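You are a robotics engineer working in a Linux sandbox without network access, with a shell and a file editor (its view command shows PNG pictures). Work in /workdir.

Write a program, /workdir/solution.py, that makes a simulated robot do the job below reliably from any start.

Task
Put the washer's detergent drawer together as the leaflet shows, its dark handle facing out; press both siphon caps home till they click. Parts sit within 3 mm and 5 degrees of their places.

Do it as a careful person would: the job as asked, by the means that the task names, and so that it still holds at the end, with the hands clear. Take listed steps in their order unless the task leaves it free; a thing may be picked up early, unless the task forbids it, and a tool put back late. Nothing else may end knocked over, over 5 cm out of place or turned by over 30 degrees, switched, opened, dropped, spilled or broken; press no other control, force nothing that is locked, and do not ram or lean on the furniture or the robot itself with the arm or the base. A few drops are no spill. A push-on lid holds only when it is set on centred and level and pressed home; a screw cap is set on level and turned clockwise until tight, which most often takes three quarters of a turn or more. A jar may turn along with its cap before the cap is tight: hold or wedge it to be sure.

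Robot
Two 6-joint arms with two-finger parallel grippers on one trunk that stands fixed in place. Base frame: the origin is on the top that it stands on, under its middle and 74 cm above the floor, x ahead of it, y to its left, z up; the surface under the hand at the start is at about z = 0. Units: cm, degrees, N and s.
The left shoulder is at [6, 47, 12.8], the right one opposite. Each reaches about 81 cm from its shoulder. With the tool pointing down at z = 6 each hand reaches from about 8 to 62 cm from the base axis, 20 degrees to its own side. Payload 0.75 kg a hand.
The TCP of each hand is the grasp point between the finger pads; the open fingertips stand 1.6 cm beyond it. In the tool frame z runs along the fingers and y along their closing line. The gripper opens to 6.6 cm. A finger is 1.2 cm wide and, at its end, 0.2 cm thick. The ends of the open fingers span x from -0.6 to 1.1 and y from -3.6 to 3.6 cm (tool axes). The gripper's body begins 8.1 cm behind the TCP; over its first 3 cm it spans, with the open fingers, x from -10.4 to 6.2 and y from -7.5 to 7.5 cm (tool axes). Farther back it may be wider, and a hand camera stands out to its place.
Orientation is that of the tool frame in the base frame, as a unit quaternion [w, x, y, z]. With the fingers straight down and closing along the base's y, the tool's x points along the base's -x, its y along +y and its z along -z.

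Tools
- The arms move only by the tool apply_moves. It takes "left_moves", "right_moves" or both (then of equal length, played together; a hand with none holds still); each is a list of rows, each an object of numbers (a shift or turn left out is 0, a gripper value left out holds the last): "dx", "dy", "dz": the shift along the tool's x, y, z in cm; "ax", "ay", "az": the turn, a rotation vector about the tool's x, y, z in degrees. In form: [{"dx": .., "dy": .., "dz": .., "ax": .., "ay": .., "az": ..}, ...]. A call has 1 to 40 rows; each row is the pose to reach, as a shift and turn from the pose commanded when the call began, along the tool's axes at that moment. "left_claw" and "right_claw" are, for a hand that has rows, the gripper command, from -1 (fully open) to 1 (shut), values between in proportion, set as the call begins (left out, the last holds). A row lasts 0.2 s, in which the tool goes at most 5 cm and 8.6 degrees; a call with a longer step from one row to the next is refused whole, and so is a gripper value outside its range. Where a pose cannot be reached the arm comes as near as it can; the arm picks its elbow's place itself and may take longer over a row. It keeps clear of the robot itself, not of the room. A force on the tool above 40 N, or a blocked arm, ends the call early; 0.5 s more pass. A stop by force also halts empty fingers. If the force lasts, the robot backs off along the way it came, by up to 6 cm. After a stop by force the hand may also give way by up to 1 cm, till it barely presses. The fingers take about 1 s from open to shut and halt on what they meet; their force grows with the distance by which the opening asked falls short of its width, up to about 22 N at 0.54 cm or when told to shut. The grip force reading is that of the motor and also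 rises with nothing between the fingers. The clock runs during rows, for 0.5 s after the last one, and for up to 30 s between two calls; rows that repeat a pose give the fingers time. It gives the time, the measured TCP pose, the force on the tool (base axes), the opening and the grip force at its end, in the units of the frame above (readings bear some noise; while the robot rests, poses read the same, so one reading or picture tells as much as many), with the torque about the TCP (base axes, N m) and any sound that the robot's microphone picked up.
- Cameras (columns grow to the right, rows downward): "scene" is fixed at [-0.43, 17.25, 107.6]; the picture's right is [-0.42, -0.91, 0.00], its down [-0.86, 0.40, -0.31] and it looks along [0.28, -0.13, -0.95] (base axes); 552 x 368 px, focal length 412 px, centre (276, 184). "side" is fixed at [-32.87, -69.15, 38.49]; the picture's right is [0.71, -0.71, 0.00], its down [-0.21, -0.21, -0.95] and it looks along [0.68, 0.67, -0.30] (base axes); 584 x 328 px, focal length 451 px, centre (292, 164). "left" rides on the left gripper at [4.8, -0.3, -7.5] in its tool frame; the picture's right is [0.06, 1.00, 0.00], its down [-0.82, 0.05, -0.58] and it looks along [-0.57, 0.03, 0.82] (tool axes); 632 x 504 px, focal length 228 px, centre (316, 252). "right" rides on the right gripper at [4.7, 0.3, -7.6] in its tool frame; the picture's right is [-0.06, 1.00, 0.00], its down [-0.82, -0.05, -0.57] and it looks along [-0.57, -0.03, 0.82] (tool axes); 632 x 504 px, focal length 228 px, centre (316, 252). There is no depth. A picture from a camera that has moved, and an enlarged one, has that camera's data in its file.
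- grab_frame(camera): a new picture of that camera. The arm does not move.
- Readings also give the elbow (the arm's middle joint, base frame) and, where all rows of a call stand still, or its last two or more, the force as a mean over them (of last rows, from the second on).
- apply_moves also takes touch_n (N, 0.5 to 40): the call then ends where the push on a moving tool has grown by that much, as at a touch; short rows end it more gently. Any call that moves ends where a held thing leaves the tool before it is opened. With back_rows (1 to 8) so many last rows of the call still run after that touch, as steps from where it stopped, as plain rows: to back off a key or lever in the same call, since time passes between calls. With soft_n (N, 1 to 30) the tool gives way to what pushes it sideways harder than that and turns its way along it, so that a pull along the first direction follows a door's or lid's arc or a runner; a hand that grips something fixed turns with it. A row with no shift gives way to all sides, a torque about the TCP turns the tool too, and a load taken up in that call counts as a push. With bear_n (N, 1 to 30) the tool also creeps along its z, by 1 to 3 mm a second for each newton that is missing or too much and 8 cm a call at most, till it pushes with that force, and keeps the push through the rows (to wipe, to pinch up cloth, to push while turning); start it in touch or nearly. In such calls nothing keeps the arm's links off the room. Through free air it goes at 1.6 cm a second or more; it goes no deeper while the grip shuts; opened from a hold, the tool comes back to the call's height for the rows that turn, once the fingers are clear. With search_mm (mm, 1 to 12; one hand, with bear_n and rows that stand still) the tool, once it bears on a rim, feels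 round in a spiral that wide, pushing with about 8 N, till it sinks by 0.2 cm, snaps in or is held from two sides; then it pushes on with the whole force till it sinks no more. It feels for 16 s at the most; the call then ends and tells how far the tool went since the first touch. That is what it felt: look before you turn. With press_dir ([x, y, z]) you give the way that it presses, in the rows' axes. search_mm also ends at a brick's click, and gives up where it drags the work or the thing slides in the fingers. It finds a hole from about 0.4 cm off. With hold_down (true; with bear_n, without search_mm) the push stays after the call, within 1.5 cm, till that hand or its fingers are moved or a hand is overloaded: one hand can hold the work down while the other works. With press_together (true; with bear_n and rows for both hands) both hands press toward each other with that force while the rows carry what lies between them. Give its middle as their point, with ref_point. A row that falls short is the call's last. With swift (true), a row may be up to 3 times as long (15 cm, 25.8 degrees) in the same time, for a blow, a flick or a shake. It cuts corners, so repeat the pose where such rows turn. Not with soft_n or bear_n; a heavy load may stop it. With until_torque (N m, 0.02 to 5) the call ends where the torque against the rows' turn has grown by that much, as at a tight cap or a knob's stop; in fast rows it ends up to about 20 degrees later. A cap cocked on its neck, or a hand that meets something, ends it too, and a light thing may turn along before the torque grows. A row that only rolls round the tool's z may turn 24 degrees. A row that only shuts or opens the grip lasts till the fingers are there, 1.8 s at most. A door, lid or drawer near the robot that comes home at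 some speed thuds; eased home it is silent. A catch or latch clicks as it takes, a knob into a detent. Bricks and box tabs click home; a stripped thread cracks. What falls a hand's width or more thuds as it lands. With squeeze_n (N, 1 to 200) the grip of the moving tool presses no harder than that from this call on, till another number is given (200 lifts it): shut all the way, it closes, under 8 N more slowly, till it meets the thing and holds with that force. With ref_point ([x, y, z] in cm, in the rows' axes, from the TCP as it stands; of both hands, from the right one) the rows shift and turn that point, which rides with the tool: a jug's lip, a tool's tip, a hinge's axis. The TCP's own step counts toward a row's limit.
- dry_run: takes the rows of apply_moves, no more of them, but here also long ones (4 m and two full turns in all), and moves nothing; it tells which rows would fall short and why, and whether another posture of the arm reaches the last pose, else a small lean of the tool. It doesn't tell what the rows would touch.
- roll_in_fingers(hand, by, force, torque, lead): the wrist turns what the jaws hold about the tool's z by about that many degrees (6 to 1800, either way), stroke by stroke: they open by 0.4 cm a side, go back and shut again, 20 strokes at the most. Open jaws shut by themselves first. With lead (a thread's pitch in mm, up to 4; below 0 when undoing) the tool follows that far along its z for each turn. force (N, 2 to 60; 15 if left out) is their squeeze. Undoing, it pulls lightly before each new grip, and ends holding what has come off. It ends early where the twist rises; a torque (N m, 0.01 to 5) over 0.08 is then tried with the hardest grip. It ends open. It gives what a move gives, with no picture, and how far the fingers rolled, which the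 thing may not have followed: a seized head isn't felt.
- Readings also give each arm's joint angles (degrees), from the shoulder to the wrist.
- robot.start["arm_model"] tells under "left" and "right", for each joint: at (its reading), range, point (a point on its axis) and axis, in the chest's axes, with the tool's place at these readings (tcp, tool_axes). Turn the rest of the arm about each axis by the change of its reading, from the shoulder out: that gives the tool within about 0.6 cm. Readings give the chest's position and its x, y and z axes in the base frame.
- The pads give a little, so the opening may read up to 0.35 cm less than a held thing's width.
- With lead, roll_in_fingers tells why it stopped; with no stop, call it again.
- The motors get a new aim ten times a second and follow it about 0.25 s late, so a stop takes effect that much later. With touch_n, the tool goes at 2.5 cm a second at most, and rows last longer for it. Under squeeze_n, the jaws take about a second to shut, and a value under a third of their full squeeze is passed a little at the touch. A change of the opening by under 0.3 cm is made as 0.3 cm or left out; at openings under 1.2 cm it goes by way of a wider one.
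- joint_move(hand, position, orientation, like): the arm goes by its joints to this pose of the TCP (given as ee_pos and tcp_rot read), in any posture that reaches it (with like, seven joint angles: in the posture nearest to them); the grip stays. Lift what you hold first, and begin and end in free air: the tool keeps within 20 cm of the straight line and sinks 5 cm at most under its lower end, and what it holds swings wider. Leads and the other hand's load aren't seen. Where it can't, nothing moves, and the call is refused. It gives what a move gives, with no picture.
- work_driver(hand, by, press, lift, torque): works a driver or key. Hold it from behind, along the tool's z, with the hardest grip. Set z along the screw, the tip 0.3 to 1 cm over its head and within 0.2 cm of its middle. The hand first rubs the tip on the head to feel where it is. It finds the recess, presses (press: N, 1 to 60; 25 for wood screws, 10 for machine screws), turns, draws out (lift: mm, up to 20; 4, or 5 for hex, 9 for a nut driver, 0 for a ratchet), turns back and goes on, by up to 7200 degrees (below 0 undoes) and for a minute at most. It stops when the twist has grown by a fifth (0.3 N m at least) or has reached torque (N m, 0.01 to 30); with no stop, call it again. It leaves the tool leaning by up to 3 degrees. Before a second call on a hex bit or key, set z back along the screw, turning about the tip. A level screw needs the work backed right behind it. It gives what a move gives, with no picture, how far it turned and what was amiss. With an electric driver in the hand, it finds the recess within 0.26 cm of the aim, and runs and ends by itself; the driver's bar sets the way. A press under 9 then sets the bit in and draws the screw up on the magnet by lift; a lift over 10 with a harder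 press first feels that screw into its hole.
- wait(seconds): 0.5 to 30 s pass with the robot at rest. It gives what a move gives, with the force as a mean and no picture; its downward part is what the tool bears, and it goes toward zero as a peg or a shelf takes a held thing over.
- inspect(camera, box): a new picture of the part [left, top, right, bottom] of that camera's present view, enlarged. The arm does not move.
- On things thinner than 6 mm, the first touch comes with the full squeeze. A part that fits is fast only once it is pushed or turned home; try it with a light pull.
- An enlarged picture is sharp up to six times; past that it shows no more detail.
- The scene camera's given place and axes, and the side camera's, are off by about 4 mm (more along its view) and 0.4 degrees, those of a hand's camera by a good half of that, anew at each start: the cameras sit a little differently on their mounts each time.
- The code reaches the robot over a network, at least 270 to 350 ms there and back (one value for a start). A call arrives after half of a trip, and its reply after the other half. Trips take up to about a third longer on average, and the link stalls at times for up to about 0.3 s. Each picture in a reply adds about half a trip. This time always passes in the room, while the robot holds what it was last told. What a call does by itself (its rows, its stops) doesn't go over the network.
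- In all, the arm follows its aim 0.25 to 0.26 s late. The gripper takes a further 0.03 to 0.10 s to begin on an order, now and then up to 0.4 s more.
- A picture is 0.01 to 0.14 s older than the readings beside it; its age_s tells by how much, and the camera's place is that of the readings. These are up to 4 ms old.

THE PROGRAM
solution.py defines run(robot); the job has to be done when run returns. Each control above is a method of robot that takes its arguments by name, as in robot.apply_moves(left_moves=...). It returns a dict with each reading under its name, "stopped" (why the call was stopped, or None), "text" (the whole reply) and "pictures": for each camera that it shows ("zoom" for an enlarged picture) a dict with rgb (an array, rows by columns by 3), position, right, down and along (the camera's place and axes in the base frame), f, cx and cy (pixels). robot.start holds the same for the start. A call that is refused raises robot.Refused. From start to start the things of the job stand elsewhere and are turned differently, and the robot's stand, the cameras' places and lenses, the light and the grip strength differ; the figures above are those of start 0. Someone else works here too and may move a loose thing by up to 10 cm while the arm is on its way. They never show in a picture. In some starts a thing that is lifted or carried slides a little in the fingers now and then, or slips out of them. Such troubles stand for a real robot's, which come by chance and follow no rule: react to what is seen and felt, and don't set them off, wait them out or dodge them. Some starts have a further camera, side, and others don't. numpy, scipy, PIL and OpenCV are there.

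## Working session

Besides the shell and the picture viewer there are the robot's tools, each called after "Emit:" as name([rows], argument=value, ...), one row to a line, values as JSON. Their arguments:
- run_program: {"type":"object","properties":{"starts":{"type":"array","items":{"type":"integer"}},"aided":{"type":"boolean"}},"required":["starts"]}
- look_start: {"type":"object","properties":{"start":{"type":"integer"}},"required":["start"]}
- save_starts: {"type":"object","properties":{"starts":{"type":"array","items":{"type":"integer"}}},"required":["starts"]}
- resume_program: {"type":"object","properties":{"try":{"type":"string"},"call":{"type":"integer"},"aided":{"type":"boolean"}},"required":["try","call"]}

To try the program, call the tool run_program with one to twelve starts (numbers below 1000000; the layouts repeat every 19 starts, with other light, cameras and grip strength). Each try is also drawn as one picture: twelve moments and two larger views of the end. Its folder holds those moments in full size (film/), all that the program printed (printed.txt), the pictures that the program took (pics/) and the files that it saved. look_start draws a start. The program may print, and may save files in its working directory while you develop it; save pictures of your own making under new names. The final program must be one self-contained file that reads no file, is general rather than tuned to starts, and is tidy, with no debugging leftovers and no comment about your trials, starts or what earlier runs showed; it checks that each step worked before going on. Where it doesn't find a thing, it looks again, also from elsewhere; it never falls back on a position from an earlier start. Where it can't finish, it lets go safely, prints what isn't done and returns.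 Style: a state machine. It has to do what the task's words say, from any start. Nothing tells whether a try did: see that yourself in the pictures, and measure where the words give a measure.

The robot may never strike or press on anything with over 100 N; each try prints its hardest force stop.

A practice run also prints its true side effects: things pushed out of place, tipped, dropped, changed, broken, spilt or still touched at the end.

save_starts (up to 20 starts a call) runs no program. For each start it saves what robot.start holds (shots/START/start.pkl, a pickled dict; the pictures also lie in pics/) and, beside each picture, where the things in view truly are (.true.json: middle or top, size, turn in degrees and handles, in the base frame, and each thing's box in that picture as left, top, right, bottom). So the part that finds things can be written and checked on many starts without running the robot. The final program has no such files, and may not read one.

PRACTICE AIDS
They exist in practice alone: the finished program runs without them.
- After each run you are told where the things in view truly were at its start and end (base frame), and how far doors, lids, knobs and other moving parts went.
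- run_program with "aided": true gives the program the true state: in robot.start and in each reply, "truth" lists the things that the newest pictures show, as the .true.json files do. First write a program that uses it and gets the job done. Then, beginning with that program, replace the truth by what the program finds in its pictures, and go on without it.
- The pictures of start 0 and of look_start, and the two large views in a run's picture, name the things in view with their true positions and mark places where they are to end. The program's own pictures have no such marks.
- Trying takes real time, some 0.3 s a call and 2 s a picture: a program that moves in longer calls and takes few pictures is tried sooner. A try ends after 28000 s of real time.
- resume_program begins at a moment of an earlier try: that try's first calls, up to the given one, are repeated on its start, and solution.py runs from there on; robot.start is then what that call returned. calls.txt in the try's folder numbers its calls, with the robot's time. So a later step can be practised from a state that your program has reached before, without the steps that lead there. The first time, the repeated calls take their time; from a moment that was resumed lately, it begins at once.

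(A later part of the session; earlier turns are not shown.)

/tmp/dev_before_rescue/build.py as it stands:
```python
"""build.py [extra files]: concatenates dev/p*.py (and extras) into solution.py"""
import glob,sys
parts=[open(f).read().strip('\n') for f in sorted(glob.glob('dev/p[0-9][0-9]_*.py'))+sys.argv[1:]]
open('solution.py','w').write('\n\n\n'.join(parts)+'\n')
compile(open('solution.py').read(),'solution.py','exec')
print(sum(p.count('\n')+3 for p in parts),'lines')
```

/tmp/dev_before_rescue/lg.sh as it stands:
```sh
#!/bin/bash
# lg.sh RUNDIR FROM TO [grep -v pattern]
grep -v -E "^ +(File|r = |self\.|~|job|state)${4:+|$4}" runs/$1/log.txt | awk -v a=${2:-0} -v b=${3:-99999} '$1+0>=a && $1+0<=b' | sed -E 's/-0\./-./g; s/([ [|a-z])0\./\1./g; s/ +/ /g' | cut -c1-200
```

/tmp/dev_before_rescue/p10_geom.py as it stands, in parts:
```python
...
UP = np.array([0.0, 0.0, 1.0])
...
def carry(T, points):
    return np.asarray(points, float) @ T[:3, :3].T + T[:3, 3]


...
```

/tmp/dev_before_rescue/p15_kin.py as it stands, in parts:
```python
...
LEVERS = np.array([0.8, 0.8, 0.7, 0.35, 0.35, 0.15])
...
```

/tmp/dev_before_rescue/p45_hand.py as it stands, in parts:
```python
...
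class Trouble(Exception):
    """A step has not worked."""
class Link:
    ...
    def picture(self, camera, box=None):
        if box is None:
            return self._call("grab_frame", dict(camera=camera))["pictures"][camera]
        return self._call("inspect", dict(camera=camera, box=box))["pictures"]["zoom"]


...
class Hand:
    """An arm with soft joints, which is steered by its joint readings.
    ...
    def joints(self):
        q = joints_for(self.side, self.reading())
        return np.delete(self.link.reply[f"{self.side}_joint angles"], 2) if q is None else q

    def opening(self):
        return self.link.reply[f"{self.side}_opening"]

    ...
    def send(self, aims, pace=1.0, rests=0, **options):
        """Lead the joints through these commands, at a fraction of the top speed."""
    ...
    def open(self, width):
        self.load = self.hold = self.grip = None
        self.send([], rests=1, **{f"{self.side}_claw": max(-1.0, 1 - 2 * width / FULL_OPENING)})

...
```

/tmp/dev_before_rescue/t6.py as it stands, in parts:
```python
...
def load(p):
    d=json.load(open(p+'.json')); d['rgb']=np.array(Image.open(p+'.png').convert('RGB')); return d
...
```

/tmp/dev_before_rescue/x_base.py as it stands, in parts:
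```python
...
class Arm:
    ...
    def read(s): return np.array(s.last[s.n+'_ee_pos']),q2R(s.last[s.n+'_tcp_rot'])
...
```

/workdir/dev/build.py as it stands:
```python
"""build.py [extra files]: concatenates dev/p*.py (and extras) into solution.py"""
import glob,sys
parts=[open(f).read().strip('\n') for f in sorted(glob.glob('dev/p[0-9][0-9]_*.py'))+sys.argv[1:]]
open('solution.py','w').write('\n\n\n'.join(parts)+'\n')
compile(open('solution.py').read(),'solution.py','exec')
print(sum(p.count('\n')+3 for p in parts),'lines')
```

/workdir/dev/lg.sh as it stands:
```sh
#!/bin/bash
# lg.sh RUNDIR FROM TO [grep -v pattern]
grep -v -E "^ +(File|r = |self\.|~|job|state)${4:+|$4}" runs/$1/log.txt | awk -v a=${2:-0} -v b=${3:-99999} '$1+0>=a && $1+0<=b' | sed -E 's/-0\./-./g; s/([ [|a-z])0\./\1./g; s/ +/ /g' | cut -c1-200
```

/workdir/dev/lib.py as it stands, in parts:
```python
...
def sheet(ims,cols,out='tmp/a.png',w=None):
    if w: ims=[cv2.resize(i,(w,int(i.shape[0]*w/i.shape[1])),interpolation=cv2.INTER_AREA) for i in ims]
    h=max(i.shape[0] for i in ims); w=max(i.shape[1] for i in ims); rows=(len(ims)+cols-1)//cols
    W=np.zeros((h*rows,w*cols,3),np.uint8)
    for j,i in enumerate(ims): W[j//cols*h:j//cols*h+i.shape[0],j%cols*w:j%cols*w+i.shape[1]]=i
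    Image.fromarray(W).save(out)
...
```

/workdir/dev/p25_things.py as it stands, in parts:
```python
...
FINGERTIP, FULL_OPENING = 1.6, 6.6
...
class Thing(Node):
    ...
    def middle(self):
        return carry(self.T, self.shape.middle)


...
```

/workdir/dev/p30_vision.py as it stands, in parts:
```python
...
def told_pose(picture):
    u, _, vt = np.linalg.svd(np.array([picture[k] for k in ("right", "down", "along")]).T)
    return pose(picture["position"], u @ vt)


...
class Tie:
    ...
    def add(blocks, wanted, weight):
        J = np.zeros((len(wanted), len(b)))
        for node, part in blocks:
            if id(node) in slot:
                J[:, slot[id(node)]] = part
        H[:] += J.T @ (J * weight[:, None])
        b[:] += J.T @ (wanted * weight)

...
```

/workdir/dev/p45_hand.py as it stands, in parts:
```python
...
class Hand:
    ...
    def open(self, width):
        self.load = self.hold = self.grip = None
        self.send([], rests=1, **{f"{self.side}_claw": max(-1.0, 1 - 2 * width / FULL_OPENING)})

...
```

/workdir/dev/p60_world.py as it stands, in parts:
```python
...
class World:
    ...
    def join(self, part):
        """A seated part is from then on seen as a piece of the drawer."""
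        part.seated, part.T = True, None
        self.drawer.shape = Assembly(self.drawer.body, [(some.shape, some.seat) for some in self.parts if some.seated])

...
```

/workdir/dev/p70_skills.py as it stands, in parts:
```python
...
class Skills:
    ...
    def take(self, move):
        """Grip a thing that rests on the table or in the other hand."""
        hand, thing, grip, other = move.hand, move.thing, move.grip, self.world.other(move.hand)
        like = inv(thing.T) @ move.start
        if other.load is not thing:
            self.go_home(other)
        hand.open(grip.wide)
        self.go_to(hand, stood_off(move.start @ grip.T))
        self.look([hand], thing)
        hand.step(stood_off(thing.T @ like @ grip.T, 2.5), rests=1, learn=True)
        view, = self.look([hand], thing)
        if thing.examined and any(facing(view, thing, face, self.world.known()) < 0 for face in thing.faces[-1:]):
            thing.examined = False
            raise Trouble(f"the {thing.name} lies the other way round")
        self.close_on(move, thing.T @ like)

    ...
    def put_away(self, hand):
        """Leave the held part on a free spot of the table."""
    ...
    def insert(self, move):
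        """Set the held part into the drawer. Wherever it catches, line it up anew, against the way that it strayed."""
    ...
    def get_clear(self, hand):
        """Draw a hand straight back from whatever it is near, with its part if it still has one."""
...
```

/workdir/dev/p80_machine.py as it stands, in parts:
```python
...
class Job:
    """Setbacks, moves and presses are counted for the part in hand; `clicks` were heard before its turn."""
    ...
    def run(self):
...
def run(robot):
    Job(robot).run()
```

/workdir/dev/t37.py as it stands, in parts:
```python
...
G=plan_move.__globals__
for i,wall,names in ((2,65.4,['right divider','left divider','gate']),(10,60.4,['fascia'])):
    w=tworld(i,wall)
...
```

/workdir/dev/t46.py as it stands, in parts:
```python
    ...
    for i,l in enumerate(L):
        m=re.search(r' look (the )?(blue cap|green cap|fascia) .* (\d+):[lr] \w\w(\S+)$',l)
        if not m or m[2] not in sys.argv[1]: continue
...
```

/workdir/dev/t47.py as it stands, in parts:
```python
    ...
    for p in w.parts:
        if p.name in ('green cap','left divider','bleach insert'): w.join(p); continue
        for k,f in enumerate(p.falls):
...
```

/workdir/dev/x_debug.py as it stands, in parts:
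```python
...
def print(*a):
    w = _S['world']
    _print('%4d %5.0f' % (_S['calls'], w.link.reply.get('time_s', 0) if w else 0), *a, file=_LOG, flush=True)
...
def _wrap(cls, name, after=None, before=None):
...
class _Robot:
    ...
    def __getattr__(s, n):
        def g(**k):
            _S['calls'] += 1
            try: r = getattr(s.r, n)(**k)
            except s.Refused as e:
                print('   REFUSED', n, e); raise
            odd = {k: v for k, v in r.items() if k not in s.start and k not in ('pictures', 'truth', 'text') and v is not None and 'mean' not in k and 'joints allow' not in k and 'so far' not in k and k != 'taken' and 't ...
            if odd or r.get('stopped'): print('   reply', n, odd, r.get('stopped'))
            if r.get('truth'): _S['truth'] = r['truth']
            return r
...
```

```bash
cd /workdir && cat > dev/x_drop.py <<'E'
_DROP = dict(done=set(), rng=None, which=WHICH if 'WHICH' in globals() else None)
_travel = Hand.travel
def _true(part):
    key = {'right divider': 'divider', 'left divider': 'divider', 'blue cap': 'blue siphon', 'green cap': 'green siphon'}.get(part.name, part.name)
    return [(np.round(t.get('middle'), 1).tolist(), np.round(t.get('size', 0), 1).tolist(), t.get('turn_deg', t.get('turn'))) for t in _S.get('truth', []) if key in t['name']]
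def _travel2(self, route):
    part = self.load
    if _DROP['rng'] is None: _DROP['rng'] = np.random.default_rng(int(abs(self.link.robot.start['pictures']['scene']['position'][0]) * 1000))
    if not isinstance(part, Part) or part.name in _DROP['done'] or (_DROP['which'] and not any(k in part.name for k in _DROP['which'])):
        return _travel(self, route)
    _DROP['done'].add(part.name)
    qs = [self.joints(), *route]; L = np.cumsum([0] + [np.abs(b - a) @ LEVERS for a, b in itertools.pairwise(qs)])
    t = _DROP['rng'].uniform(0.02, 1.0) * L[-1]; k = int(np.searchsorted(L, t))
    _travel(self, qs[1:k] + [qs[k - 1] + (qs[k] - qs[k - 1]) * (t - L[k - 1]) / (L[k] - L[k - 1])])
    self.send([], rests=3, **{f"{self.side}_claw": max(-1.0, 1 - 2 * (self.hold.width + 0.9) / FULL_OPENING)})
    print('DROP', part.name, 'at %.2f' % (t / L[-1]), part.middle().round(1), 'low %.1f' % carry(part.T, part.shape.corners)[:, 2].min())
    self.link.picture('scene')
    print('   TRUE', _true(part))
    raise Trouble('forced drop')
Hand.travel = _travel2
_stand = Job.stand_down
def _stand2(self):
    if len(self.to_do) <= 1: return _stand(self)
    print('GIVEN UP', self.part.name)
    for hand in self.world.hands:
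        with contextlib.suppress(Trouble):
            self.skills.get_clear(hand)
            if hand.load is not None: self.skills.put_away(hand)
        if hand.load is not None: hand.open(FULL_OPENING)
    return self.next_part
Job.stand_down = _stand2
MOST_SETBACKS = 5
_wrap(Skills, 'close_on', lambda s, r, m, T: 'w %.2f TRUE %s' % (m.hand.opening(), _true(m.thing)))
_wrap(World, 'seek', lambda s, r, t, *a, **k: '%s %s astray=%s TRUE %s' % (t.name, r, t.astray, _true(t) if t.near is not None else ''))
E
python - <<'E'
import json; print(json.load(open('/workdir/shots/500/pics/000_scene.true.json'))[:2] if isinstance(json.load(open('/workdir/shots/500/pics/000_scene.true.json')),list) else str(json.load(open('/workdir/shots/500/pics/000_scene.true.json')))[:600])
E
python dev/build.py dev/x_debug.py dev/x_drop.py
```

```text
{'time_s': 0.0, 'things': [{'name': 'detergent drawer body', 'centre': [29.7, 2.8, 2.2], 'size': [17.0, 22.1, 4.4], 'yaw': -88.0, 'tilt': 0, 'foot_top_z': [0.0, 4.4], 'box': [219, 153, 326, 230]}, {'name': 'divider wall', 'centre': [34.3, 27.2, 3.7], 'size': [0.3, 19.2, 5.8], 'yaw': -52.0, 'tilt': 0, 'foot_top_z': [0.8, 6.6], 'box': [244, 288, 290, 342]}, {'name': 'divider wall', 'centre': [39.9, 20.1, 3.7], 'size': [0.3, 19.2, 5.8], 'yaw': -52.0, 'tilt': 0, 'foot_top_z': [0.8, 6.6], 'box': [214, 279, 244, 314]}, {'name': 'liquid gate', 'centre': [37.1, 23.6, 3.7], 'size': [0.3, 4.8, 5.8], 'ya
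2450 lines
```

```bash
cd /workdir && python - <<'E'
s=open('dev/x_drop.py').read()
a=s.index("    return [(np.round(t.get('middle')"); b=s.index("def _travel2")
s=s[:a]+"""    truth = _S.get('truth', []); truth = truth['things'] if isinstance(truth, dict) else truth
    return ' '.join('%s y%s t%s z%s' % (t.get('centre'), t.get('yaw'), t.get('tilt'), t.get('foot_top_z')) for t in truth if key in t['name'])
"""+s[b:]
open('dev/x_drop.py','w').write(s)
E
python dev/build.py dev/x_debug.py dev/x_drop.py
```

```text
2451 lines
```

Emit:
run_program(starts=[113,3,5,7,12,14], aided=true)

```text
start 113: the program ran to its end; ended at 2103 s after 943 calls; force stops 1, the hardest at 40 N; side effects: soapbox front is still touched; picture: runs/029_start113/film.png
truly, at the start (base frame, cm): detergent drawer body middle [24.3, -2.8, 2.2], turned 90.0 degrees; divider wall middle [14.4, 24.4, 3.7], turned -113.0 degrees; divider wall middle [10.9, 16.2, 3.7], turned -113.0 degrees; liquid gate middle [12.6, 20.3, 3.7], turned -113.0 degrees; softener insert middle [27.0, -18.5, 2.9], turned -86.0 degrees; bleach insert middle [29.5, -37.5, 2.9], turned 80.0 degrees; drawer fascia middle [16.5, -27.5, 3.0], turned -92.0 degrees; blue siphon cap middle [10.6, -21.8, 1.1], turned -132.0 degrees; green siphon cap middle [49.1, -28.9, 1.1], turned 97.0 degrees; leaflet middle [49.1, -2.0, 13.3], turned -90.0 degrees; slotted holder middle [12.6, 20.3, 1.1], turned -113.0 degrees
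truly, at the end (base frame, cm): detergent drawer body middle [24.9, -0.3, 2.2], turned 88.0 degrees; divider wall middle [24.0, 2.3, 3.3], turned -92.0 degrees; divider wall middle [10.6, 12.3, 0.5], turned 59.0 degrees; liquid gate middle [7.0, -8.5, 0.2], turned -158.0 degrees; softener insert middle [27.9, -0.5, 3.3], turned -91.0 degrees; bleach insert middle [28.0, 5.1, 3.3], turned -92.0 degrees; drawer fascia middle [32.8, -47.0, 24.1], turned 1.0 degrees; blue siphon cap middle [17.7, -0.1, 3.2], turned 13.0 degrees; green siphon cap middle [17.8, 5.4, 3.2], turned -26.0 degrees; slotted holder middle [12.8, 21.0, 1.1], turned -113.0 degrees
calls 943 real 2905 seated 5

start 3: the program ran to its end; ended at 1012 s after 452 calls; force stops 0; side effects: none; picture: runs/029_start3/film.png
truly, at the start (base frame, cm): detergent drawer body middle [32.4, 1.2, 2.2], turned 87.0 degrees; divider wall middle [33.2, 24.5, 3.7], turned -87.0 degrees; divider wall middle [33.6, 15.5, 3.7], turned -87.0 degrees; liquid gate middle [33.4, 20.0, 3.7], turned -87.0 degrees; softener insert middle [39.4, -13.7, 2.9], turned -175.0 degrees; bleach insert middle [30.6, -18.6, 2.9], turned -66.0 degrees; drawer fascia middle [11.5, -27.6, 3.0], turned -9.0 degrees; blue siphon cap middle [26.8, -32.1, 1.1], turned 149.0 degrees; green siphon cap middle [42.6, -26.1, 1.1], turned 12.0 degrees; slotted holder middle [33.4, 20.0, 1.1], turned -87.0 degrees; leaflet middle [56.8, -1.6, 13.3], turned -91.0 degrees
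truly, at the end (base frame, cm): detergent drawer body middle [28.3, 39.7, 2.2], turned 91.0 degrees; divider wall middle [33.2, 24.5, 3.7], turned -87.0 degrees; divider wall middle [27.2, 39.3, 1.3], turned -180.0 degrees; liquid gate middle [33.4, 20.0, 3.7], turned -87.0 degrees; softener insert middle [39.4, -13.7, 2.9], turned -175.0 degrees; bleach insert middle [30.6, -18.6, 2.9], turned -66.0 degrees; drawer fascia middle [11.5, -27.6, 3.0], turned -9.0 degrees; blue siphon cap middle [21.0, 39.6, 3.2], turned -2.0 degrees; green siphon cap middle [21.0, 45.1, 3.2], turned 140.0 degrees; slotted holder middle [33.4, 20.0, 1.1], turned -87.0 degrees
^^^^^^^^^^^^^^^^^^^^^^^^^^^
  File "solution.py", line 620, in sample
    values = cv2.remap(image, grid, None, cv2.INTER_LINEAR, borderValue=(outside,) * 3)
cv2.error: OpenCV(4.12.0) /io/opencv/modules/imgproc/src/imgwarp.cpp:1703: error: (-215:Assertion failed) !_map1.empty() in function 'remap'


calls 452 real 1369 seated 2

start 5: the program ran to its end; ended at 2431 s after 1142 calls; force stops 1, the hardest at 41 N; side effects: none; picture: runs/029_start5/film.png
truly, at the start (base frame, cm): detergent drawer body middle [36.2, 3.2, 2.2], turned -96.0 degrees; divider wall middle [40.1, 28.6, 3.7], turned -100.0 degrees; divider wall middle [38.6, 19.7, 3.7], turned -100.0 degrees; liquid gate middle [39.3, 24.1, 3.7], turned -100.0 degrees; softener insert middle [34.7, -13.4, 2.9], turned -97.0 degrees; bleach insert middle [32.7, -20.8, 2.9], turned 95.0 degrees; drawer fascia middle [23.5, -21.4, 3.0], turned -109.0 degrees; blue siphon cap middle [48.5, -22.8, 1.1], turned 62.0 degrees; green siphon cap middle [45.7, -11.8, 1.1], turned 114.0 degrees; slotted holder middle [39.3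, 24.1, 1.1], turned -100.0 degrees; leaflet middle [64.4, 6.3, 13.3], turned -90.0 degrees
truly, at the end (base frame, cm): detergent drawer body middle [32.0, 46.7, 2.2], turned 97.0 degrees; divider wall middle [29.3, 45.3, 4.7], turned 112.0 degrees; divider wall middle [30.7, 49.3, 3.3], turned -83.0 degrees; liquid gate middle [29.5, 40.4, 2.6], turned -77.0 degrees; softener insert middle [26.6, 26.5, 2.9], turned -133.0 degrees; bleach insert middle [44.1, -2.3, 2.9], turned -20.0 degrees; drawer fascia middle [42.1, 48.0, 3.8], turned 97.0 degrees; blue siphon cap middle [24.8, 45.9, 3.2], turned -168.0 degrees; green siphon cap middle [24.2, 51.3, 3.2], turned 106.0 degrees; slotted holder middle [39.3, 24.3, 1.1], turned -100.0 degrees
calls 1142 real 3544 seated 4

start 7: the program ran to its end; ended at 4772 s after 2515 calls; force stops 1, the hardest at 57 N; side effects: none; picture: runs/029_start7/film.png
truly, at the start (base frame, cm): detergent drawer body middle [27.5, -2.3, 2.2], turned -103.0 degrees; divider wall middle [29.0, 23.5, 3.7], turned -107.0 degrees; divider wall middle [26.3, 14.9, 3.7], turned -107.0 degrees; liquid gate middle [27.6, 19.2, 3.7], turned -107.0 degrees; softener insert middle [2.8, -11.3, 2.9], turned -64.0 degrees; bleach insert middle [54.5, -28.1, 2.9], turned 136.0 degrees; drawer fascia middle [28.1, -31.1, 3.0], turned -87.0 degrees; blue siphon cap middle [35.2, -18.9, 1.1], turned -103.0 degrees; green siphon cap middle [42.4, -25.8, 1.1], turned -82.0 degrees; slotted holder middle [27.6, 19.2, 1.1], turned -107.0 degrees
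truly, at the end (base frame, cm): detergent drawer body middle [36.6, -42.4, 5.6], turned 38.0 degrees; divider wall middle [32.1, 9.1, 0.2], turned -109.0 degrees; divider wall middle [28.6, 8.3, 0.5], turned -86.0 degrees; liquid gate middle [27.6, 19.2, 3.7], turned -108.0 degrees; softener insert middle [2.8, -11.3, 2.9], turned -64.0 degrees; bleach insert middle [54.5, -28.1, 2.9], turned 136.0 degrees; drawer fascia middle [26.3, -31.3, 3.2], turned -88.0 degrees; blue siphon cap middle [32.7, -36.5, 7.8], turned 88.0 degrees; green siphon cap middle [37.0, -33.2, 6.6], turned -116.0 degrees; slotted holder middle [27.6, 19.2, 1.1], turned -108.0 degrees
calls 2515 real 6864 seated 2

start 12: the program ran to its end; ended at 1836 s after 768 calls; force stops 0; side effects: none; picture: runs/029_start12/film.png
truly, at the start (base frame, cm): detergent drawer body middle [33.3, 3.0, 2.2], turned -95.0 degrees; divider wall middle [27.2, 25.7, 3.7], turned -86.0 degrees; divider wall middle [27.9, 16.7, 3.7], turned -86.0 degrees; liquid gate middle [27.5, 21.2, 3.7], turned -86.0 degrees; softener insert middle [48.1, -23.3, 2.9], turned -109.0 degrees; bleach insert middle [31.1, -16.2, 2.9], turned -180.0 degrees; drawer fascia middle [13.2, -13.3, 3.0], turned 10.0 degrees; blue siphon cap middle [42.6, -11.9, 1.1], turned -10.0 degrees; green siphon cap middle [31.2, -27.6, 1.1], turned 158.0 degrees; slotted holder middle [27.5, 21.2, 1.1], turned -86.0 degrees; leaflet middle [61.4, 7.9, 13.3], turned -83.0 degrees
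truly, at the end (base frame, cm): detergent drawer body middle [33.5, 3.0, 2.2], turned -95.0 degrees; divider wall middle [44.4, 22.4, 2.9], turned -15.0 degrees; divider wall middle [34.4, 0.1, 3.3], turned -95.0 degrees; liquid gate middle [33.2, 8.5, 0.6], turned -32.0 degrees; softener insert middle [31.2, -11.0, 2.5], turned -83.0 degrees; bleach insert middle [30.1, -2.3, 3.3], turned 85.0 degrees; drawer fascia middle [23.5, 3.8, 3.8], turned -95.0 degrees; blue siphon cap middle [40.8, 2.4, 3.2], turned -39.0 degrees; green siphon cap middle [40.3, -3.1, 3.2], turned 146.0 degrees; slotted holder middle [27.5, 21.1, 1.1], turned -86.0 degrees
calls 768 real 2383 seated 5

start 14: the program ran to its end; ended at 1990 s after 827 calls; force stops 0; side effects: none; picture: runs/029_start14/film.png
truly, at the start (base frame, cm): detergent drawer body middle [28.9, 11.0, 2.2], turned -89.0 degrees; divider wall middle [27.7, 34.1, 3.7], turned -90.0 degrees; divider wall middle [27.7, 25.1, 3.7], turned -90.0 degrees; liquid gate middle [27.7, 29.6, 3.7], turned -90.0 degrees; softener insert middle [27.4, -7.0, 2.9], turned 158.0 degrees; bleach insert middle [7.4, -9.2, 2.9], turned -54.0 degrees; drawer fascia middle [34.8, -29.1, 3.0], turned 4.0 degrees; blue siphon cap middle [10.9, -17.6, 1.1], turned 46.0 degrees; green siphon cap middle [52.9, -21.8, 1.1], turned -163.0 degrees; leaflet middle [57.5, 9.2, 13.3], turned -86.0 degrees; slotted holder middle [27.7, 29.6, 1.1], turned -90.0 degrees
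truly, at the end (base frame, cm): detergent drawer body middle [28.9, 11.0, 2.2], turned -88.0 degrees; divider wall middle [29.9, 13.7, 3.3], turned 92.0 degrees; divider wall middle [27.8, 22.2, 1.3], turned 91.0 degrees; liquid gate middle [19.4, 28.5, 0.5], turned 12.0 degrees; softener insert middle [19.8, -17.1, 2.9], turned 12.0 degrees; bleach insert middle [26.1, 5.7, 3.3], turned -88.0 degrees; drawer fascia middle [18.8, 10.7, 3.8], turned -88.0 degrees; blue siphon cap middle [36.2, 11.2, 3.2], turned 16.0 degrees; green siphon cap middle [36.3, 5.7, 3.2], turned 132.0 degrees; slotted holder middle [27.6, 30.0, 1.1], turned -89.0 degrees
calls 827 real 2612 seated 5
```

```bash
cd /workdir; for s in 113 3 5 7 12 14; do echo "== $s"; grep -E "DROP|  TRUE|GIVEN UP|TAKE|Setback|release|hand_over" runs/029_start$s/log.txt | grep -v "forced drop" | grep -vE "seek|close_on" | sed -E 's/^ *([0-9]+) +[0-9]+ +/\1 /; s/ cost.*//; s/Setback: the/!/; s/release (True|False).*/REL \1/; s/ +/ /g' | cut -c1-95 | awk '{k=$0; sub(/^[0-9]+ /,"",k); if(k==p){n++}else{if(n)printf " x%d",n+1; printf "; %s",$0; n=0}; p=k}' | cut -c1-2900; echo; done
```

```text
== 113
; 66 TAKE park fascia right; 78 DROP fascia at 0.74 [ 31.1 -27.8 11.6] low 8.5; 79 TRUE [29.6, -24.8, 1.1] y-162.0 t90 z[0.0, 2.2]; 89 TAKE park blue cap right; 105 DROP blue cap at 0.58 [ 30.7 -24.1 11.1] low 8.8; 106 TRUE [27.9, -26.7, 3.2] y-55.0 t90 z[1.9, 4.6]; 120 TAKE seat blue cap right; 168 REL True; 188 TAKE park green cap right; 203 DROP green cap at 0.29 [ 47.1 -30.5 5.3] low 4.1; 204 TRUE [47.3, -31.5, 1.1] y-160.0 t90 z[-0.2, 2.3]; 214 TAKE park green cap right; 239 TAKE seat green cap right; 279 REL True; 294 TAKE seat right divider left; 306 DROP right divider at 0.46 [20.4 13.3 18.7] low 15.7; 307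 TRUE [23.3, 9.5, 0.2] y-88.0 t90 z[0.0, 0.3] [11.7, 16.2, 3.7] y-114.0 t8 z[0.8, 6.6]; 321 Setback: no hand can bring the right divider to its place. x3; 345 TAKE hand over right divider left; 362 TAKE hand over right divider right; 373 hand_over done ; 412 REL True; 418 TAKE shove drawer right; 437 TAKE seat left divider left; 450 DROP left divider at 0.12 [12.6 16.2 13.2] low 10.1; 451 TRUE [24.1, 2.4, 3.3] y-92.0 t0 z[0.4, 6.2] [10.6, 12.3, 0.6] y59.0 t97 z[-0.2, 1.3]; 466 Setback: no hand can bring the left divider to its place. x5; 498 GIVEN UP left divider; 506 TAKE seat gate left; 518 DROP gate at 0.54 [19.1 7.8 13.9] low 10.8; 519 TRUE [7.0, -8.5, 0.2] y-158.0 t90 z[0.0, 0.3]; 533 Setback: no hand can bring the gate to its place. x5; 580 GIVEN UP gate; 587 TAKE seat softener insert right; 601 DROP softener insert at 0.03 [ 27.2 -18.6 8.5] low 5.5; 602 TRUE [26.6, -19.3, 2.9] y-82.0 t0 z[0.0, 5.8]; 609 TAKE seat softener insert right; 664 REL True; 671 TAKE seat bleach insert right; 682 DROP bleach insert at 0.46 [ 37.3 -19.4 12.8] low 9.9; 683 TRUE [37.8, -9.1, 2.5] y-77.0 t90 z[0.0, 4.9]; 696 Setback: no hand can bring the bleach insert to its place. x2; 722 TAKE seat bleach insert left; 744 ! drawer is not where it was. x2; 780 TAKE seat bleach insert left; 832 REL True; 848 TAKE hand over fascia right; 864 !! hand_over the fascia is not to be seen ; 864 ! fascia is not to be seen.; 878 TAKE hand over fascia left; 882 ! fascia is not where it was.; 895 !! hand_over the fascia is not to be seen ; 895 ! fascia is not to be seen.; 907 !! hand_over the fascia is not to be seen ; 907 ! fascia is not to be seen.; 919 !! hand_over the fascia is not to be seen ; 919 ! fascia is not to be seen.; 930 !! hand_over the fascia is not to be seen ; 930 ! fascia is not to be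 seen.

== 3
; 62 TAKE park blue cap right; 77 DROP blue cap at 0.67 [ 32.5 -32.7 4.9] low 3.9; 78 TRUE [32.3, -33.1, 1.1] y-63.0 t90 z[-0.3, 2.4]; 88 TAKE seat blue cap right; 128 REL True; 145 TAKE park green cap right; 156 DROP green cap at 0.03 [ 41.9 -26.3 5.1] low 4.0; 157 TRUE [41.4, -26.7, 1.1] y-74.0 t90 z[-0.1, 2.2]; 168 TAKE park green cap right; 190 TAKE seat green cap right; 194 ! green cap is not where it was.; 205 TAKE seat green cap right; 241 REL True; 257 TAKE seat right divider left; 270 DROP right divider at 0.69 [31.8 6.8 12.4] low 9.5; 271 TRUE [33.2, 24.5, 3.7] y-87.0 t0 z[0.8, 6.6] [31.9, 1.0, 1.3] y177.0 t87 z[0.4, 2.3]; 285 TAKE hand over right divider right; 294 ! fingers have not closed on the right divider.; 303 TAKE hand over right divider left; 308 ! right divider is not where it was.; 322 TAKE hand over right divider left; 331 ! fingers have not closed on the right divider.; 340 TAKE hand over right divider left; 355 TAKE hand over right divider right; 364 ! fingers have not closed on the right divider.; 447 Setback: cannot find the drawer.; 447 GIVEN UP right divider

== 5
; 64 TAKE park blue cap right; 77 DROP blue cap at 0.23 [ 47. -23. 4.9] low 3.8; 78 TRUE [45.9, -23.9, 1.1] y-63.0 t90 z[-0.4, 2.5]; 87 TAKE park blue cap right; 111 TAKE seat blue cap right; 154 REL True; 173 TAKE park green cap right; 180 ! green cap is not where it was.; 192 TAKE park green cap right; 208 DROP green cap at 0.98 [ 41.4 -23.1 5.6] low 4.5; 209 TRUE [40.5, -20.7, 1.1] y-152.0 t90 z[-0.1, 2.2]; 219 TAKE seat green cap right; 260 REL True; 276 TAKE seat right divider left; 288 DROP right divider at 0.86 [38.1 2. 12.5] low 9.5; 289 TRUE [40.1, 28.6, 3.7] y-100.0 t0 z[0.8, 6.6] [37.4, 1.6, 3.5] y-111.0 t27 z[0.3, 6.6]; 304 TAKE seat right divider left; 349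 REL True; 356 TAKE seat left divider left; 369 DROP left divider at 0.94 [38.4 6.1 12.1] low 9.2; 370 TRUE [37.7, 9.3, 4.6] y109.0 t90 z[4.4, 4.7] [37.2, 0.0, 3.3] y84.0 t0 z[0.4, 6.2]; 386 TAKE hand over left divider right; 403 TAKE hand over left divider left; 414 hand_over done ; 593 ! left divider does not go in.; 638 ! drawer is not where it was.; 646 TAKE seat left divider left; 651 ! left divider is not where it was.; 657 TAKE seat left divider left; 661 ! left arm was stopped: stopped in row 4 (left hand): the force on the tool passed its limi; 667 TAKE seat left divider left; 687 ! left divider is not to be seen.; 687 GIVEN UP left divider; 697 TAKE seat gate left; 709 DROP gate at 0.89 [32.3 38.7 10.2] low 7.3; 710 TRUE [29.6, 40.4, 2.6] y-77.0 t42 z[0.3, 4.9]; 739 Setback: no hand can bring the gate to its place. x5; 767 GIVEN UP gate; 773 TAKE park softener insert right; 786 DROP softener insert at 0.48 [31.3 -8.5 11.1] low 8.1; 787 TRUE [33.9, -6.3, 2.9] y-97.0 t0 z[0.0, 5.8]; 795 TAKE seat softener insert left; 805 ! left arm finds no free way. x5; 817 GIVEN UP softener insert; 832 TAKE park bleach insert right; 845 DROP bleach insert at 0.30 [ 33.3 -16.1 7.4] low 4.2; 846 TRUE [35.0, -15.7, 2.9] y130.0 t0 z[0.0, 5.8]; 853 TAKE park bleach insert right; 871 ! right hand does not get to its aim. x5; 929 GIVEN UP bleach insert; 951 TAKE park fascia right; 965 DROP fascia at 0.57 [ 23.8 -14. 7.1] low 4.1; 966 TRUE [23.6, -13.4, 3.0] y-22.0 t0 z[0.0, 6.0]; 977 TAKE park fascia right; 1006 TAKE seat fascia left; 1017 ! fingers have not closed on the fascia.; 1024 TAKE seat fascia left; 1039 ! right arm finds no free way. x2; 1068 TAKE seat fascia left; 1096 ! drawer is not where it was.; 1134 REL True

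== 7
; 60 TAKE seat blue cap right; 64 ! blue cap is not where it was.; 74 TAKE park blue cap right; 88 DROP blue cap at 0.10 [ 41.5 -17.2 7.3] low 6.3; 89 TRUE [40.5, -14.4, 1.1] y22.0 t90 z[-0.2, 2.3]; 99 TAKE park blue cap right; 122 TAKE seat blue cap right; 163 REL True; 182 TAKE seat green cap right; 195 DROP green cap at 0.84 [ 34.5 -11.6 15.1] low 12.1; 196 TRUE [24.9, -18.0, 1.1] y-58.0 t90 z[-0.4, 2.5]; 207 TAKE park green cap right; 231 TAKE seat green cap right; 274 REL True; 291 TAKE seat right divider left; 305 DROP right divider at 0.61 [31.3 5.2 15.2] low 12.2; 306 TRUE [32.1, 8.9, 0.2] y-104.0 t90 z[0.0, 0.3] [26.3, 14.9, 3.7] y-107.0 t0 z[0.8, 6.6]; 320 Setback: no hand can bring the right divider to its place. x5; 354 GIVEN UP right divider; 361 TAKE seat left divider left; 374 DROP left divider at 0.47 [27.9 7.9 10.5] low 7.5; 375 TRUE [32.1, 8.9, 0.2] y-107.0 t90 z[0.0, 0.3] [29.1, 6.7, 3.1] y-103.0 t19 z[0.3, 5.8]; 390 TAKE hand over left divider right; 405 !! hand_over the right arm was stopped: stopped in row 11 (right hand): the held thing left; 405 ! right arm was stopped: stopped in row 11 (right hand): the held thing left the tool; the ; 423 TAKE hand over left divider right; 428 ! left divider is not where it was.; 436 Setback: no hand can bring the left divider to its place.; 443 TAKE hand over left divider right; 460 !! hand_over the left divider is not to be seen ; 460 ! left divider is not to be seen.; 531 Setback: cannot find the drawer.; 531 GIVEN UP left divider; 644 Setback: cannot find the drawer. x6; 1067 GIVEN UP gate; 1154 Setback: cannot find the drawer. x5; 1539 ! right arm has fallen short.; 1539 GIVEN UP softener insert; 1635 Setback: cannot find the drawer. x6; 2041 GIVEN UP bleach insert; 2122 Setback: cannot find the drawer.

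== 12
; 66 TAKE park blue cap right; 77 DROP blue cap at 0.06 [ 42.1 -12.4 4.4] low 3.3; 78 TRUE [40.4, -12.5, 1.1] y-106.0 t90 z[-0.3, 2.4]; 89 TAKE seat blue cap right; 131 REL True; 147 TAKE seat green cap right; 161 DROP green cap at 0.56 [ 31.1 -15. 12.7] low 10.0; 162 TRUE [26.9, -14.0, 1.1] y-14.0 t90 z[-0.4, 2.5]; 171 TAKE park bleach insert right; 185 DROP bleach insert at 0.71 [ 37.3 -25.9 6.7] low 3.8; 186 TRUE [37.3, -25.7, 2.9] y142.0 t0 z[0.0, 5.8]; 194 TAKE seat green cap left; 235 REL True; 253 TAKE seat right divider left; 264 DROP right divider at 0.10 [28.1 16.7 13.2] low 10.2; 265 TRUE [27.2, 25.8, 3.7] y-86.0 t0 z[0.8, 6.6] [28.0, 16.6, 3.7] y-86.0 t8 z[0.8, 6.6]; 272 TAKE seat right divider left; 315 REL True; 321 TAKE seat left divider left; 334 DROP left divider at 0.74 [33.4 11.2 12.8] low 9.9; 335 TRUE [33.5, 11.2, 7.3] y-92.0 t0 z[4.4, 10.2] [34.3, 0.1, 3.3] y-95.0 t0 z[0.4, 6.2]; 345 TAKE seat left divider left; 361 ! left divider is not to be seen. x5; 428 GIVEN UP left divider; 443 TAKE seat gate left; 458 DROP gate at 0.93 [35.4 9.2 11.1] low 8.2; 459 TRUE [33.2, 9.0, 2.0] y78.0 t90 z[0.4, 3.7]; 494 Setback: no hand can bring the gate to its place. x5; 527 GIVEN UP gate; 534 TAKE seat softener insert right; 546 DROP softener insert at 0.95 [32.4 1.7 12.3] low 9.4; 547 TRUE [29.6, 7.6, 3.6] y26.0 t72 z[0.3, 6.8]; 557 TAKE hand over softener insert left; 571 !! hand_over the softener insert is not to be seen ; 571 ! softener insert is not to be seen.; 585 !! hand_over the softener insert is not to be seen ; 585 ! softener insert is not to be seen.; 598 !! hand_over the softener insert is not to be seen ; 598 ! softener insert is not to be seen.; 610 !! hand_over the softener insert is not to be seen ; 610 ! softener insert is not to be seen.;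 623 !! hand_over the softener insert is not to be seen ; 623 ! softener insert is not to be seen.; 623 GIVEN UP softener insert; 639 TAKE seat bleach insert right; 690 REL True; 699 TAKE seat fascia right; 711 DROP fascia at 0.31 [ 14.9 -10.8 12.5] low 8.8; 712 TRUE [15.0, -10.2, 3.0] y2.0 t0 z[0.0, 6.0]; 722 TAKE seat fascia right; 762 REL True

== 14
; 66 TAKE seat blue cap right; 80 DROP blue cap at 0.04 [ 11.3 -14.9 7.2] low 5.8; 81 TRUE [9.8, -16.7, 1.1] y136.0 t90 z[-0.4, 2.5]; 93 TAKE seat blue cap left; 143 REL True; 162 TAKE park green cap right; 179 DROP green cap at 0.27 [ 51.8 -24.4 5.3] low 4.2; 180 TRUE [51.7, -20.8, 1.1] y-57.0 t90 z[-0.4, 2.5]; 190 TAKE park green cap right; 216 TAKE seat green cap right; 260 REL True; 276 TAKE seat right divider left; 287 DROP right divider at 0.08 [28. 25.7 10.6] low 7.7; 288 TRUE [27.7, 34.2, 3.7] y-90.0 t0 z[0.8, 6.6] [27.9, 22.3, 1.4] y90.0 t116 z[-0.1, 2.9]; 301 Setback: no hand can bring the right divider to its place. x5; 331 GIVEN UP right divider; 337 TAKE seat left divider left; 349 DROP left divider at 0.10 [27.7 35. 10.4] low 7.5; 350 TRUE [28.1, 34.3, 3.7] y-90.0 t0 z[0.8, 6.6] [27.9, 22.3, 1.4] y90.0 t116 z[-0.1, 2.9]; 359 TAKE seat left divider left; 397 REL True; 404 TAKE seat gate left; 417 DROP gate at 0.26 [28.1 28.9 12.5] low 9.5; 418 TRUE [19.4, 28.5, 0.5] y12.0 t94 z[-0.1, 1.2]; 431 Setback: no hand can bring the gate to its place. x5; 470 GIVEN UP gate; 477 TAKE seat softener insert right; 490 DROP softener insert at 0.56 [27.4 2.5 11.7] low 8.6; 491 TRUE [27.7, -8.3, 2.7] y-99.0 t90 z[0.0, 5.4]; 504 TAKE hand over softener insert right; 520 !! hand_over the softener insert is not to be seen ; 520 ! softener insert is not to be seen.; 533 TAKE hand over softener insert left; 539 ! softener insert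 is not where it was.; 552 !! hand_over the softener insert is not to be seen ; 552 ! softener insert is not to be seen.; 564 !! hand_over the softener insert is not to be seen ; 564 ! softener insert is not to be seen.; 577 !! hand_over the softener insert is not to be seen ; 577 ! softener insert is not to be seen.; 577 GIVEN UP softener insert; 594 TAKE seat bleach insert right; 607 DROP bleach insert at 0.21 [ 7.9 -7.5 12.2] low 9.3; 608 TRUE [8.2, -8.5, 2.9] y-56.0 t0 z[0.0, 5.8]; 616 TAKE seat bleach insert right; 670 REL True; 679 TAKE seat fascia right; 692 DROP fascia at 0.77 [25.8 4. 14.4] low 9.9; 693 TRUE [12.4, -2.9, 1.1] y-60.0 t90 z[0.0, 2.2]; 712 Setback: no hand can bring the fascia to its place.; 724 ! fascia is not where it was.; 747 Setback: no hand can bring the fascia to its place.; 761 TAKE hand over fascia right; 774 TAKE hand over fascia left; 786 hand_over done ; 821 REL True
```

```bash
cd /workdir && for f in $(grep -l "held thing left" runs/0[0-2]*/log.txt | grep -v 029_); do echo "== $f"; grep -E -B3 "reply apply_moves.*held thing left" $f | grep -v "look\|confirm" | cut -c1-150; done; grep -c "" runs/027_start99/calls.txt; sed -n 503,507p runs/027_start99/calls.txt | cut -c1-200
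```

```text
== runs/024_start62/log.txt
 164   357   take opening 2.00 slip [-0.06 0.00 0.05|0.0 -0.1 0.0] 
 165   357    reply apply_moves {'stopped in row 7 (right hand)': 'the held thing left the tool; the commanded pose is now the measured one'} stopped 
--
 494  1021       at [0.04 -0.04 6.30|-0.0 -0.5 0.0] [-1. -2. -1.]
 494  1021   get_clear right fascia 
 501  1041    reply apply_moves {'heard': 'thud', 'stopped in row 14 (right hand)': 'the held thing left the tool; the commanded pose is now the measu
== runs/025_start79/log.txt
 478   990   take opening 2.08 slip [0.03 0.00 -0.01|0.0 0.1 0.0] 
 480   993    reply apply_moves {'stopped in row 9 (right hand)': 'the held thing left the tool; the commanded pose is now the measured one'} stopped 
== runs/027_start99/log.txt
 504  1136   take opening 1.74 slip [0.04 0.00 0.12|0.0 -0.1 0.0] 
 505  1136    reply apply_moves {'stopped in row 6 (right hand)': 'the held thing left the tool; the commanded pose is now the measured one'} stopped 
566
503 1134.3 s apply_moves
504 1136.1 s apply_moves
505 1138.7 s apply_moves
506 1139.8 s joint_move
507 1141.1 s apply_moves
```

```bash
cd /workdir && bash dev/lg.sh 029_start113 846 882 | cut -c1-210; bash dev/lg.sh 029_start14 500 522 | cut -c1-210;  bash dev/lg.sh 029_start12 552 573 | cut -c1-210
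```

```text
 848 1810 look fascia [ 30.8 -24.4 1.8 . -1. -. ] drift [.09 -.07 .07|.0 .1 .0] 306:r fa.89
 848 1810 examine fascia [ 30.8 -24.4 1.4 -. 1. -. ] 
 848 1810 TAKE hand over fascia right cost 2.1 lean 3>3
 851 1818 look fascia [ 30.4 -24.8 1.5 -. 1. -. ] drift [.08 -.04 .01|.0 .0 .0] 307:r fa.84
 853 1820 look fascia [ 30.1 -24.8 1.4 -. 1. -. ] drift [.14 -.03 .01|.0 .0 .0] 308:r fa.83
 857 1828 close_on w 5.93 TRUE [29.9, -25.1, 1.1] y-161.0 t90 z[.0, 2.2] 
 857 1828 take opening 5.93 slip [.09 .00 .48|.0 .0 -.0] 
 864 1848 locate fascia False [28.43 17.18 23.21 .09 .48 .87] q.52 309:l fa.07
 864 1848 !! hand_over the fascia is not to be seen 
 864 1848 Setback: the fascia is not to be seen.
 865 1850 get_clear left None 
 866 1852 get_clear right fascia 
 872 1870 confirm drawer True [24.3 .1 88.2] 311:s dr.89
 878 1894 locate fascia True [32.24 1.08 20.55 -.04 .09 1. ] q.60 312:l fa.43
 878 1894 TAKE hand over fascia left cost -1.0 lean 15>20
 882 1904 !! look the fascia is not where it was 313:l fa.15
 882 1904 Setback: the fascia is not where it was.
 500 1116 confirm softener insert False None 175:s 
 501 1116 confirm softener insert False None 176:s 
 502 1116 confirm softener insert True [25.4 -6.8 .7 -. -1. -. ] 177:s so.65
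 502 1116 seek softener insert True astray=True TRUE [27.7, -8.3, 2.7] y-99.0 t90 z[.0, 5.4] 
 504 1129 locate softener insert True [25.01 -7.1 2.29 -.01 -1. -.01] q.72 178:r so.72
 504 1129 examine softener insert [25. -7.1 2.3 -. -1. -. ] 
 504 1129 TAKE hand over softener insert right cost 1.6 lean 50>50
 508 1138 look softener insert [25.1 -7.2 2.6 . -1. . ] drift [.02 -.01 .04|.0 .0 .0] 179:r so.85
 510 1141 look softener insert [25.1 -7.2 2.6 . -1. -. ] drift [.02 -.01 .04|.0 .0 .0] 180:r so.83
 514 1150 close_on w 4.77 TRUE [27.7, -8.2, 2.7] y-98.0 t90 z[.0, 5.4] 
 514 1150 take opening 4.77 slip [-.05 .00 .24|-.0 .1 -.0] 
 520 1168 locate softener insert False [36.34 -4.12 21.79 .19 .81 .56] q.48 181:l so.06
 520 1168 !! hand_over the softener insert is not to be seen 
 520 1168 Setback: the softener insert is not to be seen.
 521 1171 get_clear left None 
 522 1173 get_clear right softener insert 
 553 1299 confirm drawer True [ 34.5 2.8 -94.4] 195:s dr.87
 555 1299 confirm softener insert True [29.2 7.2 4.1 -1. -.1 -.1] 197:s so.37
 555 1299 seek softener insert True astray=True TRUE [29.6, 7.6, 3.6] y26.0 t72 z[.3, 6.8] 
 557 1309 locate softener insert True [27.6 6.28 2.69 -.95 -. -.31] q.80 198:l so.72
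 557 1309 examine softener insert [27.6 6.3 2.7 -1. -. -.3] 
 557 1309 TAKE hand over softener insert left cost 1.9 lean 2>2
 561 1320 look softener insert [27.8 6.7 2.9 -.9 -. -.3] drift [.06 -.05 .05|.0 .0 .0] 199:l so.75
 563 1322 look softener insert [27.8 7.2 2.9 -.9 -. -.3] drift [-.21 .49 .05|.0 .0 .0] 200:l so.73
 567 1331 close_on w 5.28 TRUE [29.5, 7.6, 3.6] y26.0 t72 z[.3, 6.8] 
 567 1331 take opening 5.28 slip [.02 .00 .42|.0 -.1 -.0] 
 571 1346 locate softener insert False [ 21.76 -13.99 25.84 -.91 .06 .42] q.44 201:r so.18
 571 1346 !! hand_over the softener insert is not to be seen 
 571 1346 Setback: the softener insert is not to be seen.
 572 1349 get_clear left softener insert 
 573 1351 get_clear right None 
```

```bash
cd /workdir && python - <<'E'
import sys; sys.path.insert(0,'dev')
from lib import *
L=[('113',309),('113',312),('113',313),('14',181),('12',201),('7',None)]
ims=[np.array(Image.open(f'runs/029_start{s}/v{n:03d}.jpg')) for s,n in L if n]
import subprocess
print(subprocess.run("grep -E 'locate.*False' runs/029_start7/log.txt runs/029_start113/log.txt| cut -c1-150; grep -E 'locate' runs/029_start14/log.txt | tail -3 | cut -c1-150",shell=True,capture_output=True,text=True).stdout)
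sheet(ims,3,w=500)
E
```

```text
runs/029_start7/log.txt: 460  1001   locate left divider False [25.74  4.86 25.04  0.35  0.42  0.84] q0.25 163:l le0.11
runs/029_start113/log.txt: 704  1456   locate bleach insert False [38.9  -8.88  2.62 -0.18 -0.95 -0.25] q0.50 261:r bl0.06
runs/029_start113/log.txt: 864  1848   locate fascia False [28.43 17.18 23.21  0.09  0.48  0.87] q0.52 309:l fa0.07
runs/029_start113/log.txt: 895  1947   locate fascia False [38.44  1.34 24.2  -0.02  0.51  0.86] q0.23 316:l fa0.08
runs/029_start113/log.txt: 907  1988   locate fascia False [19.99 10.58 20.21  0.19  0.88  0.43] q0.24 319:l fa0.06
runs/029_start113/log.txt: 919  2028   locate fascia False [31.48  9.   29.57 -0.04  0.58  0.82] q0.36 322:l fa0.13
runs/029_start113/log.txt: 930  2066   locate fascia False [ 32.1  -10.58  20.4    0.35   0.66   0.66] q0.27 325:l fa0.05
 742  1746   locate fascia True [12.05 -2.18  0.47 -0.   -1.   -0.03] q0.77 250:l fa0.77
 756  1787   locate fascia True [10.69 -2.11  0.42  0.04 -0.98 -0.22] q0.78 256:r fa0.78
 774  1844   locate fascia True [25.87 -5.68 30.54  0.08 -0.65  0.76] q0.79 261:l fa0.80
```

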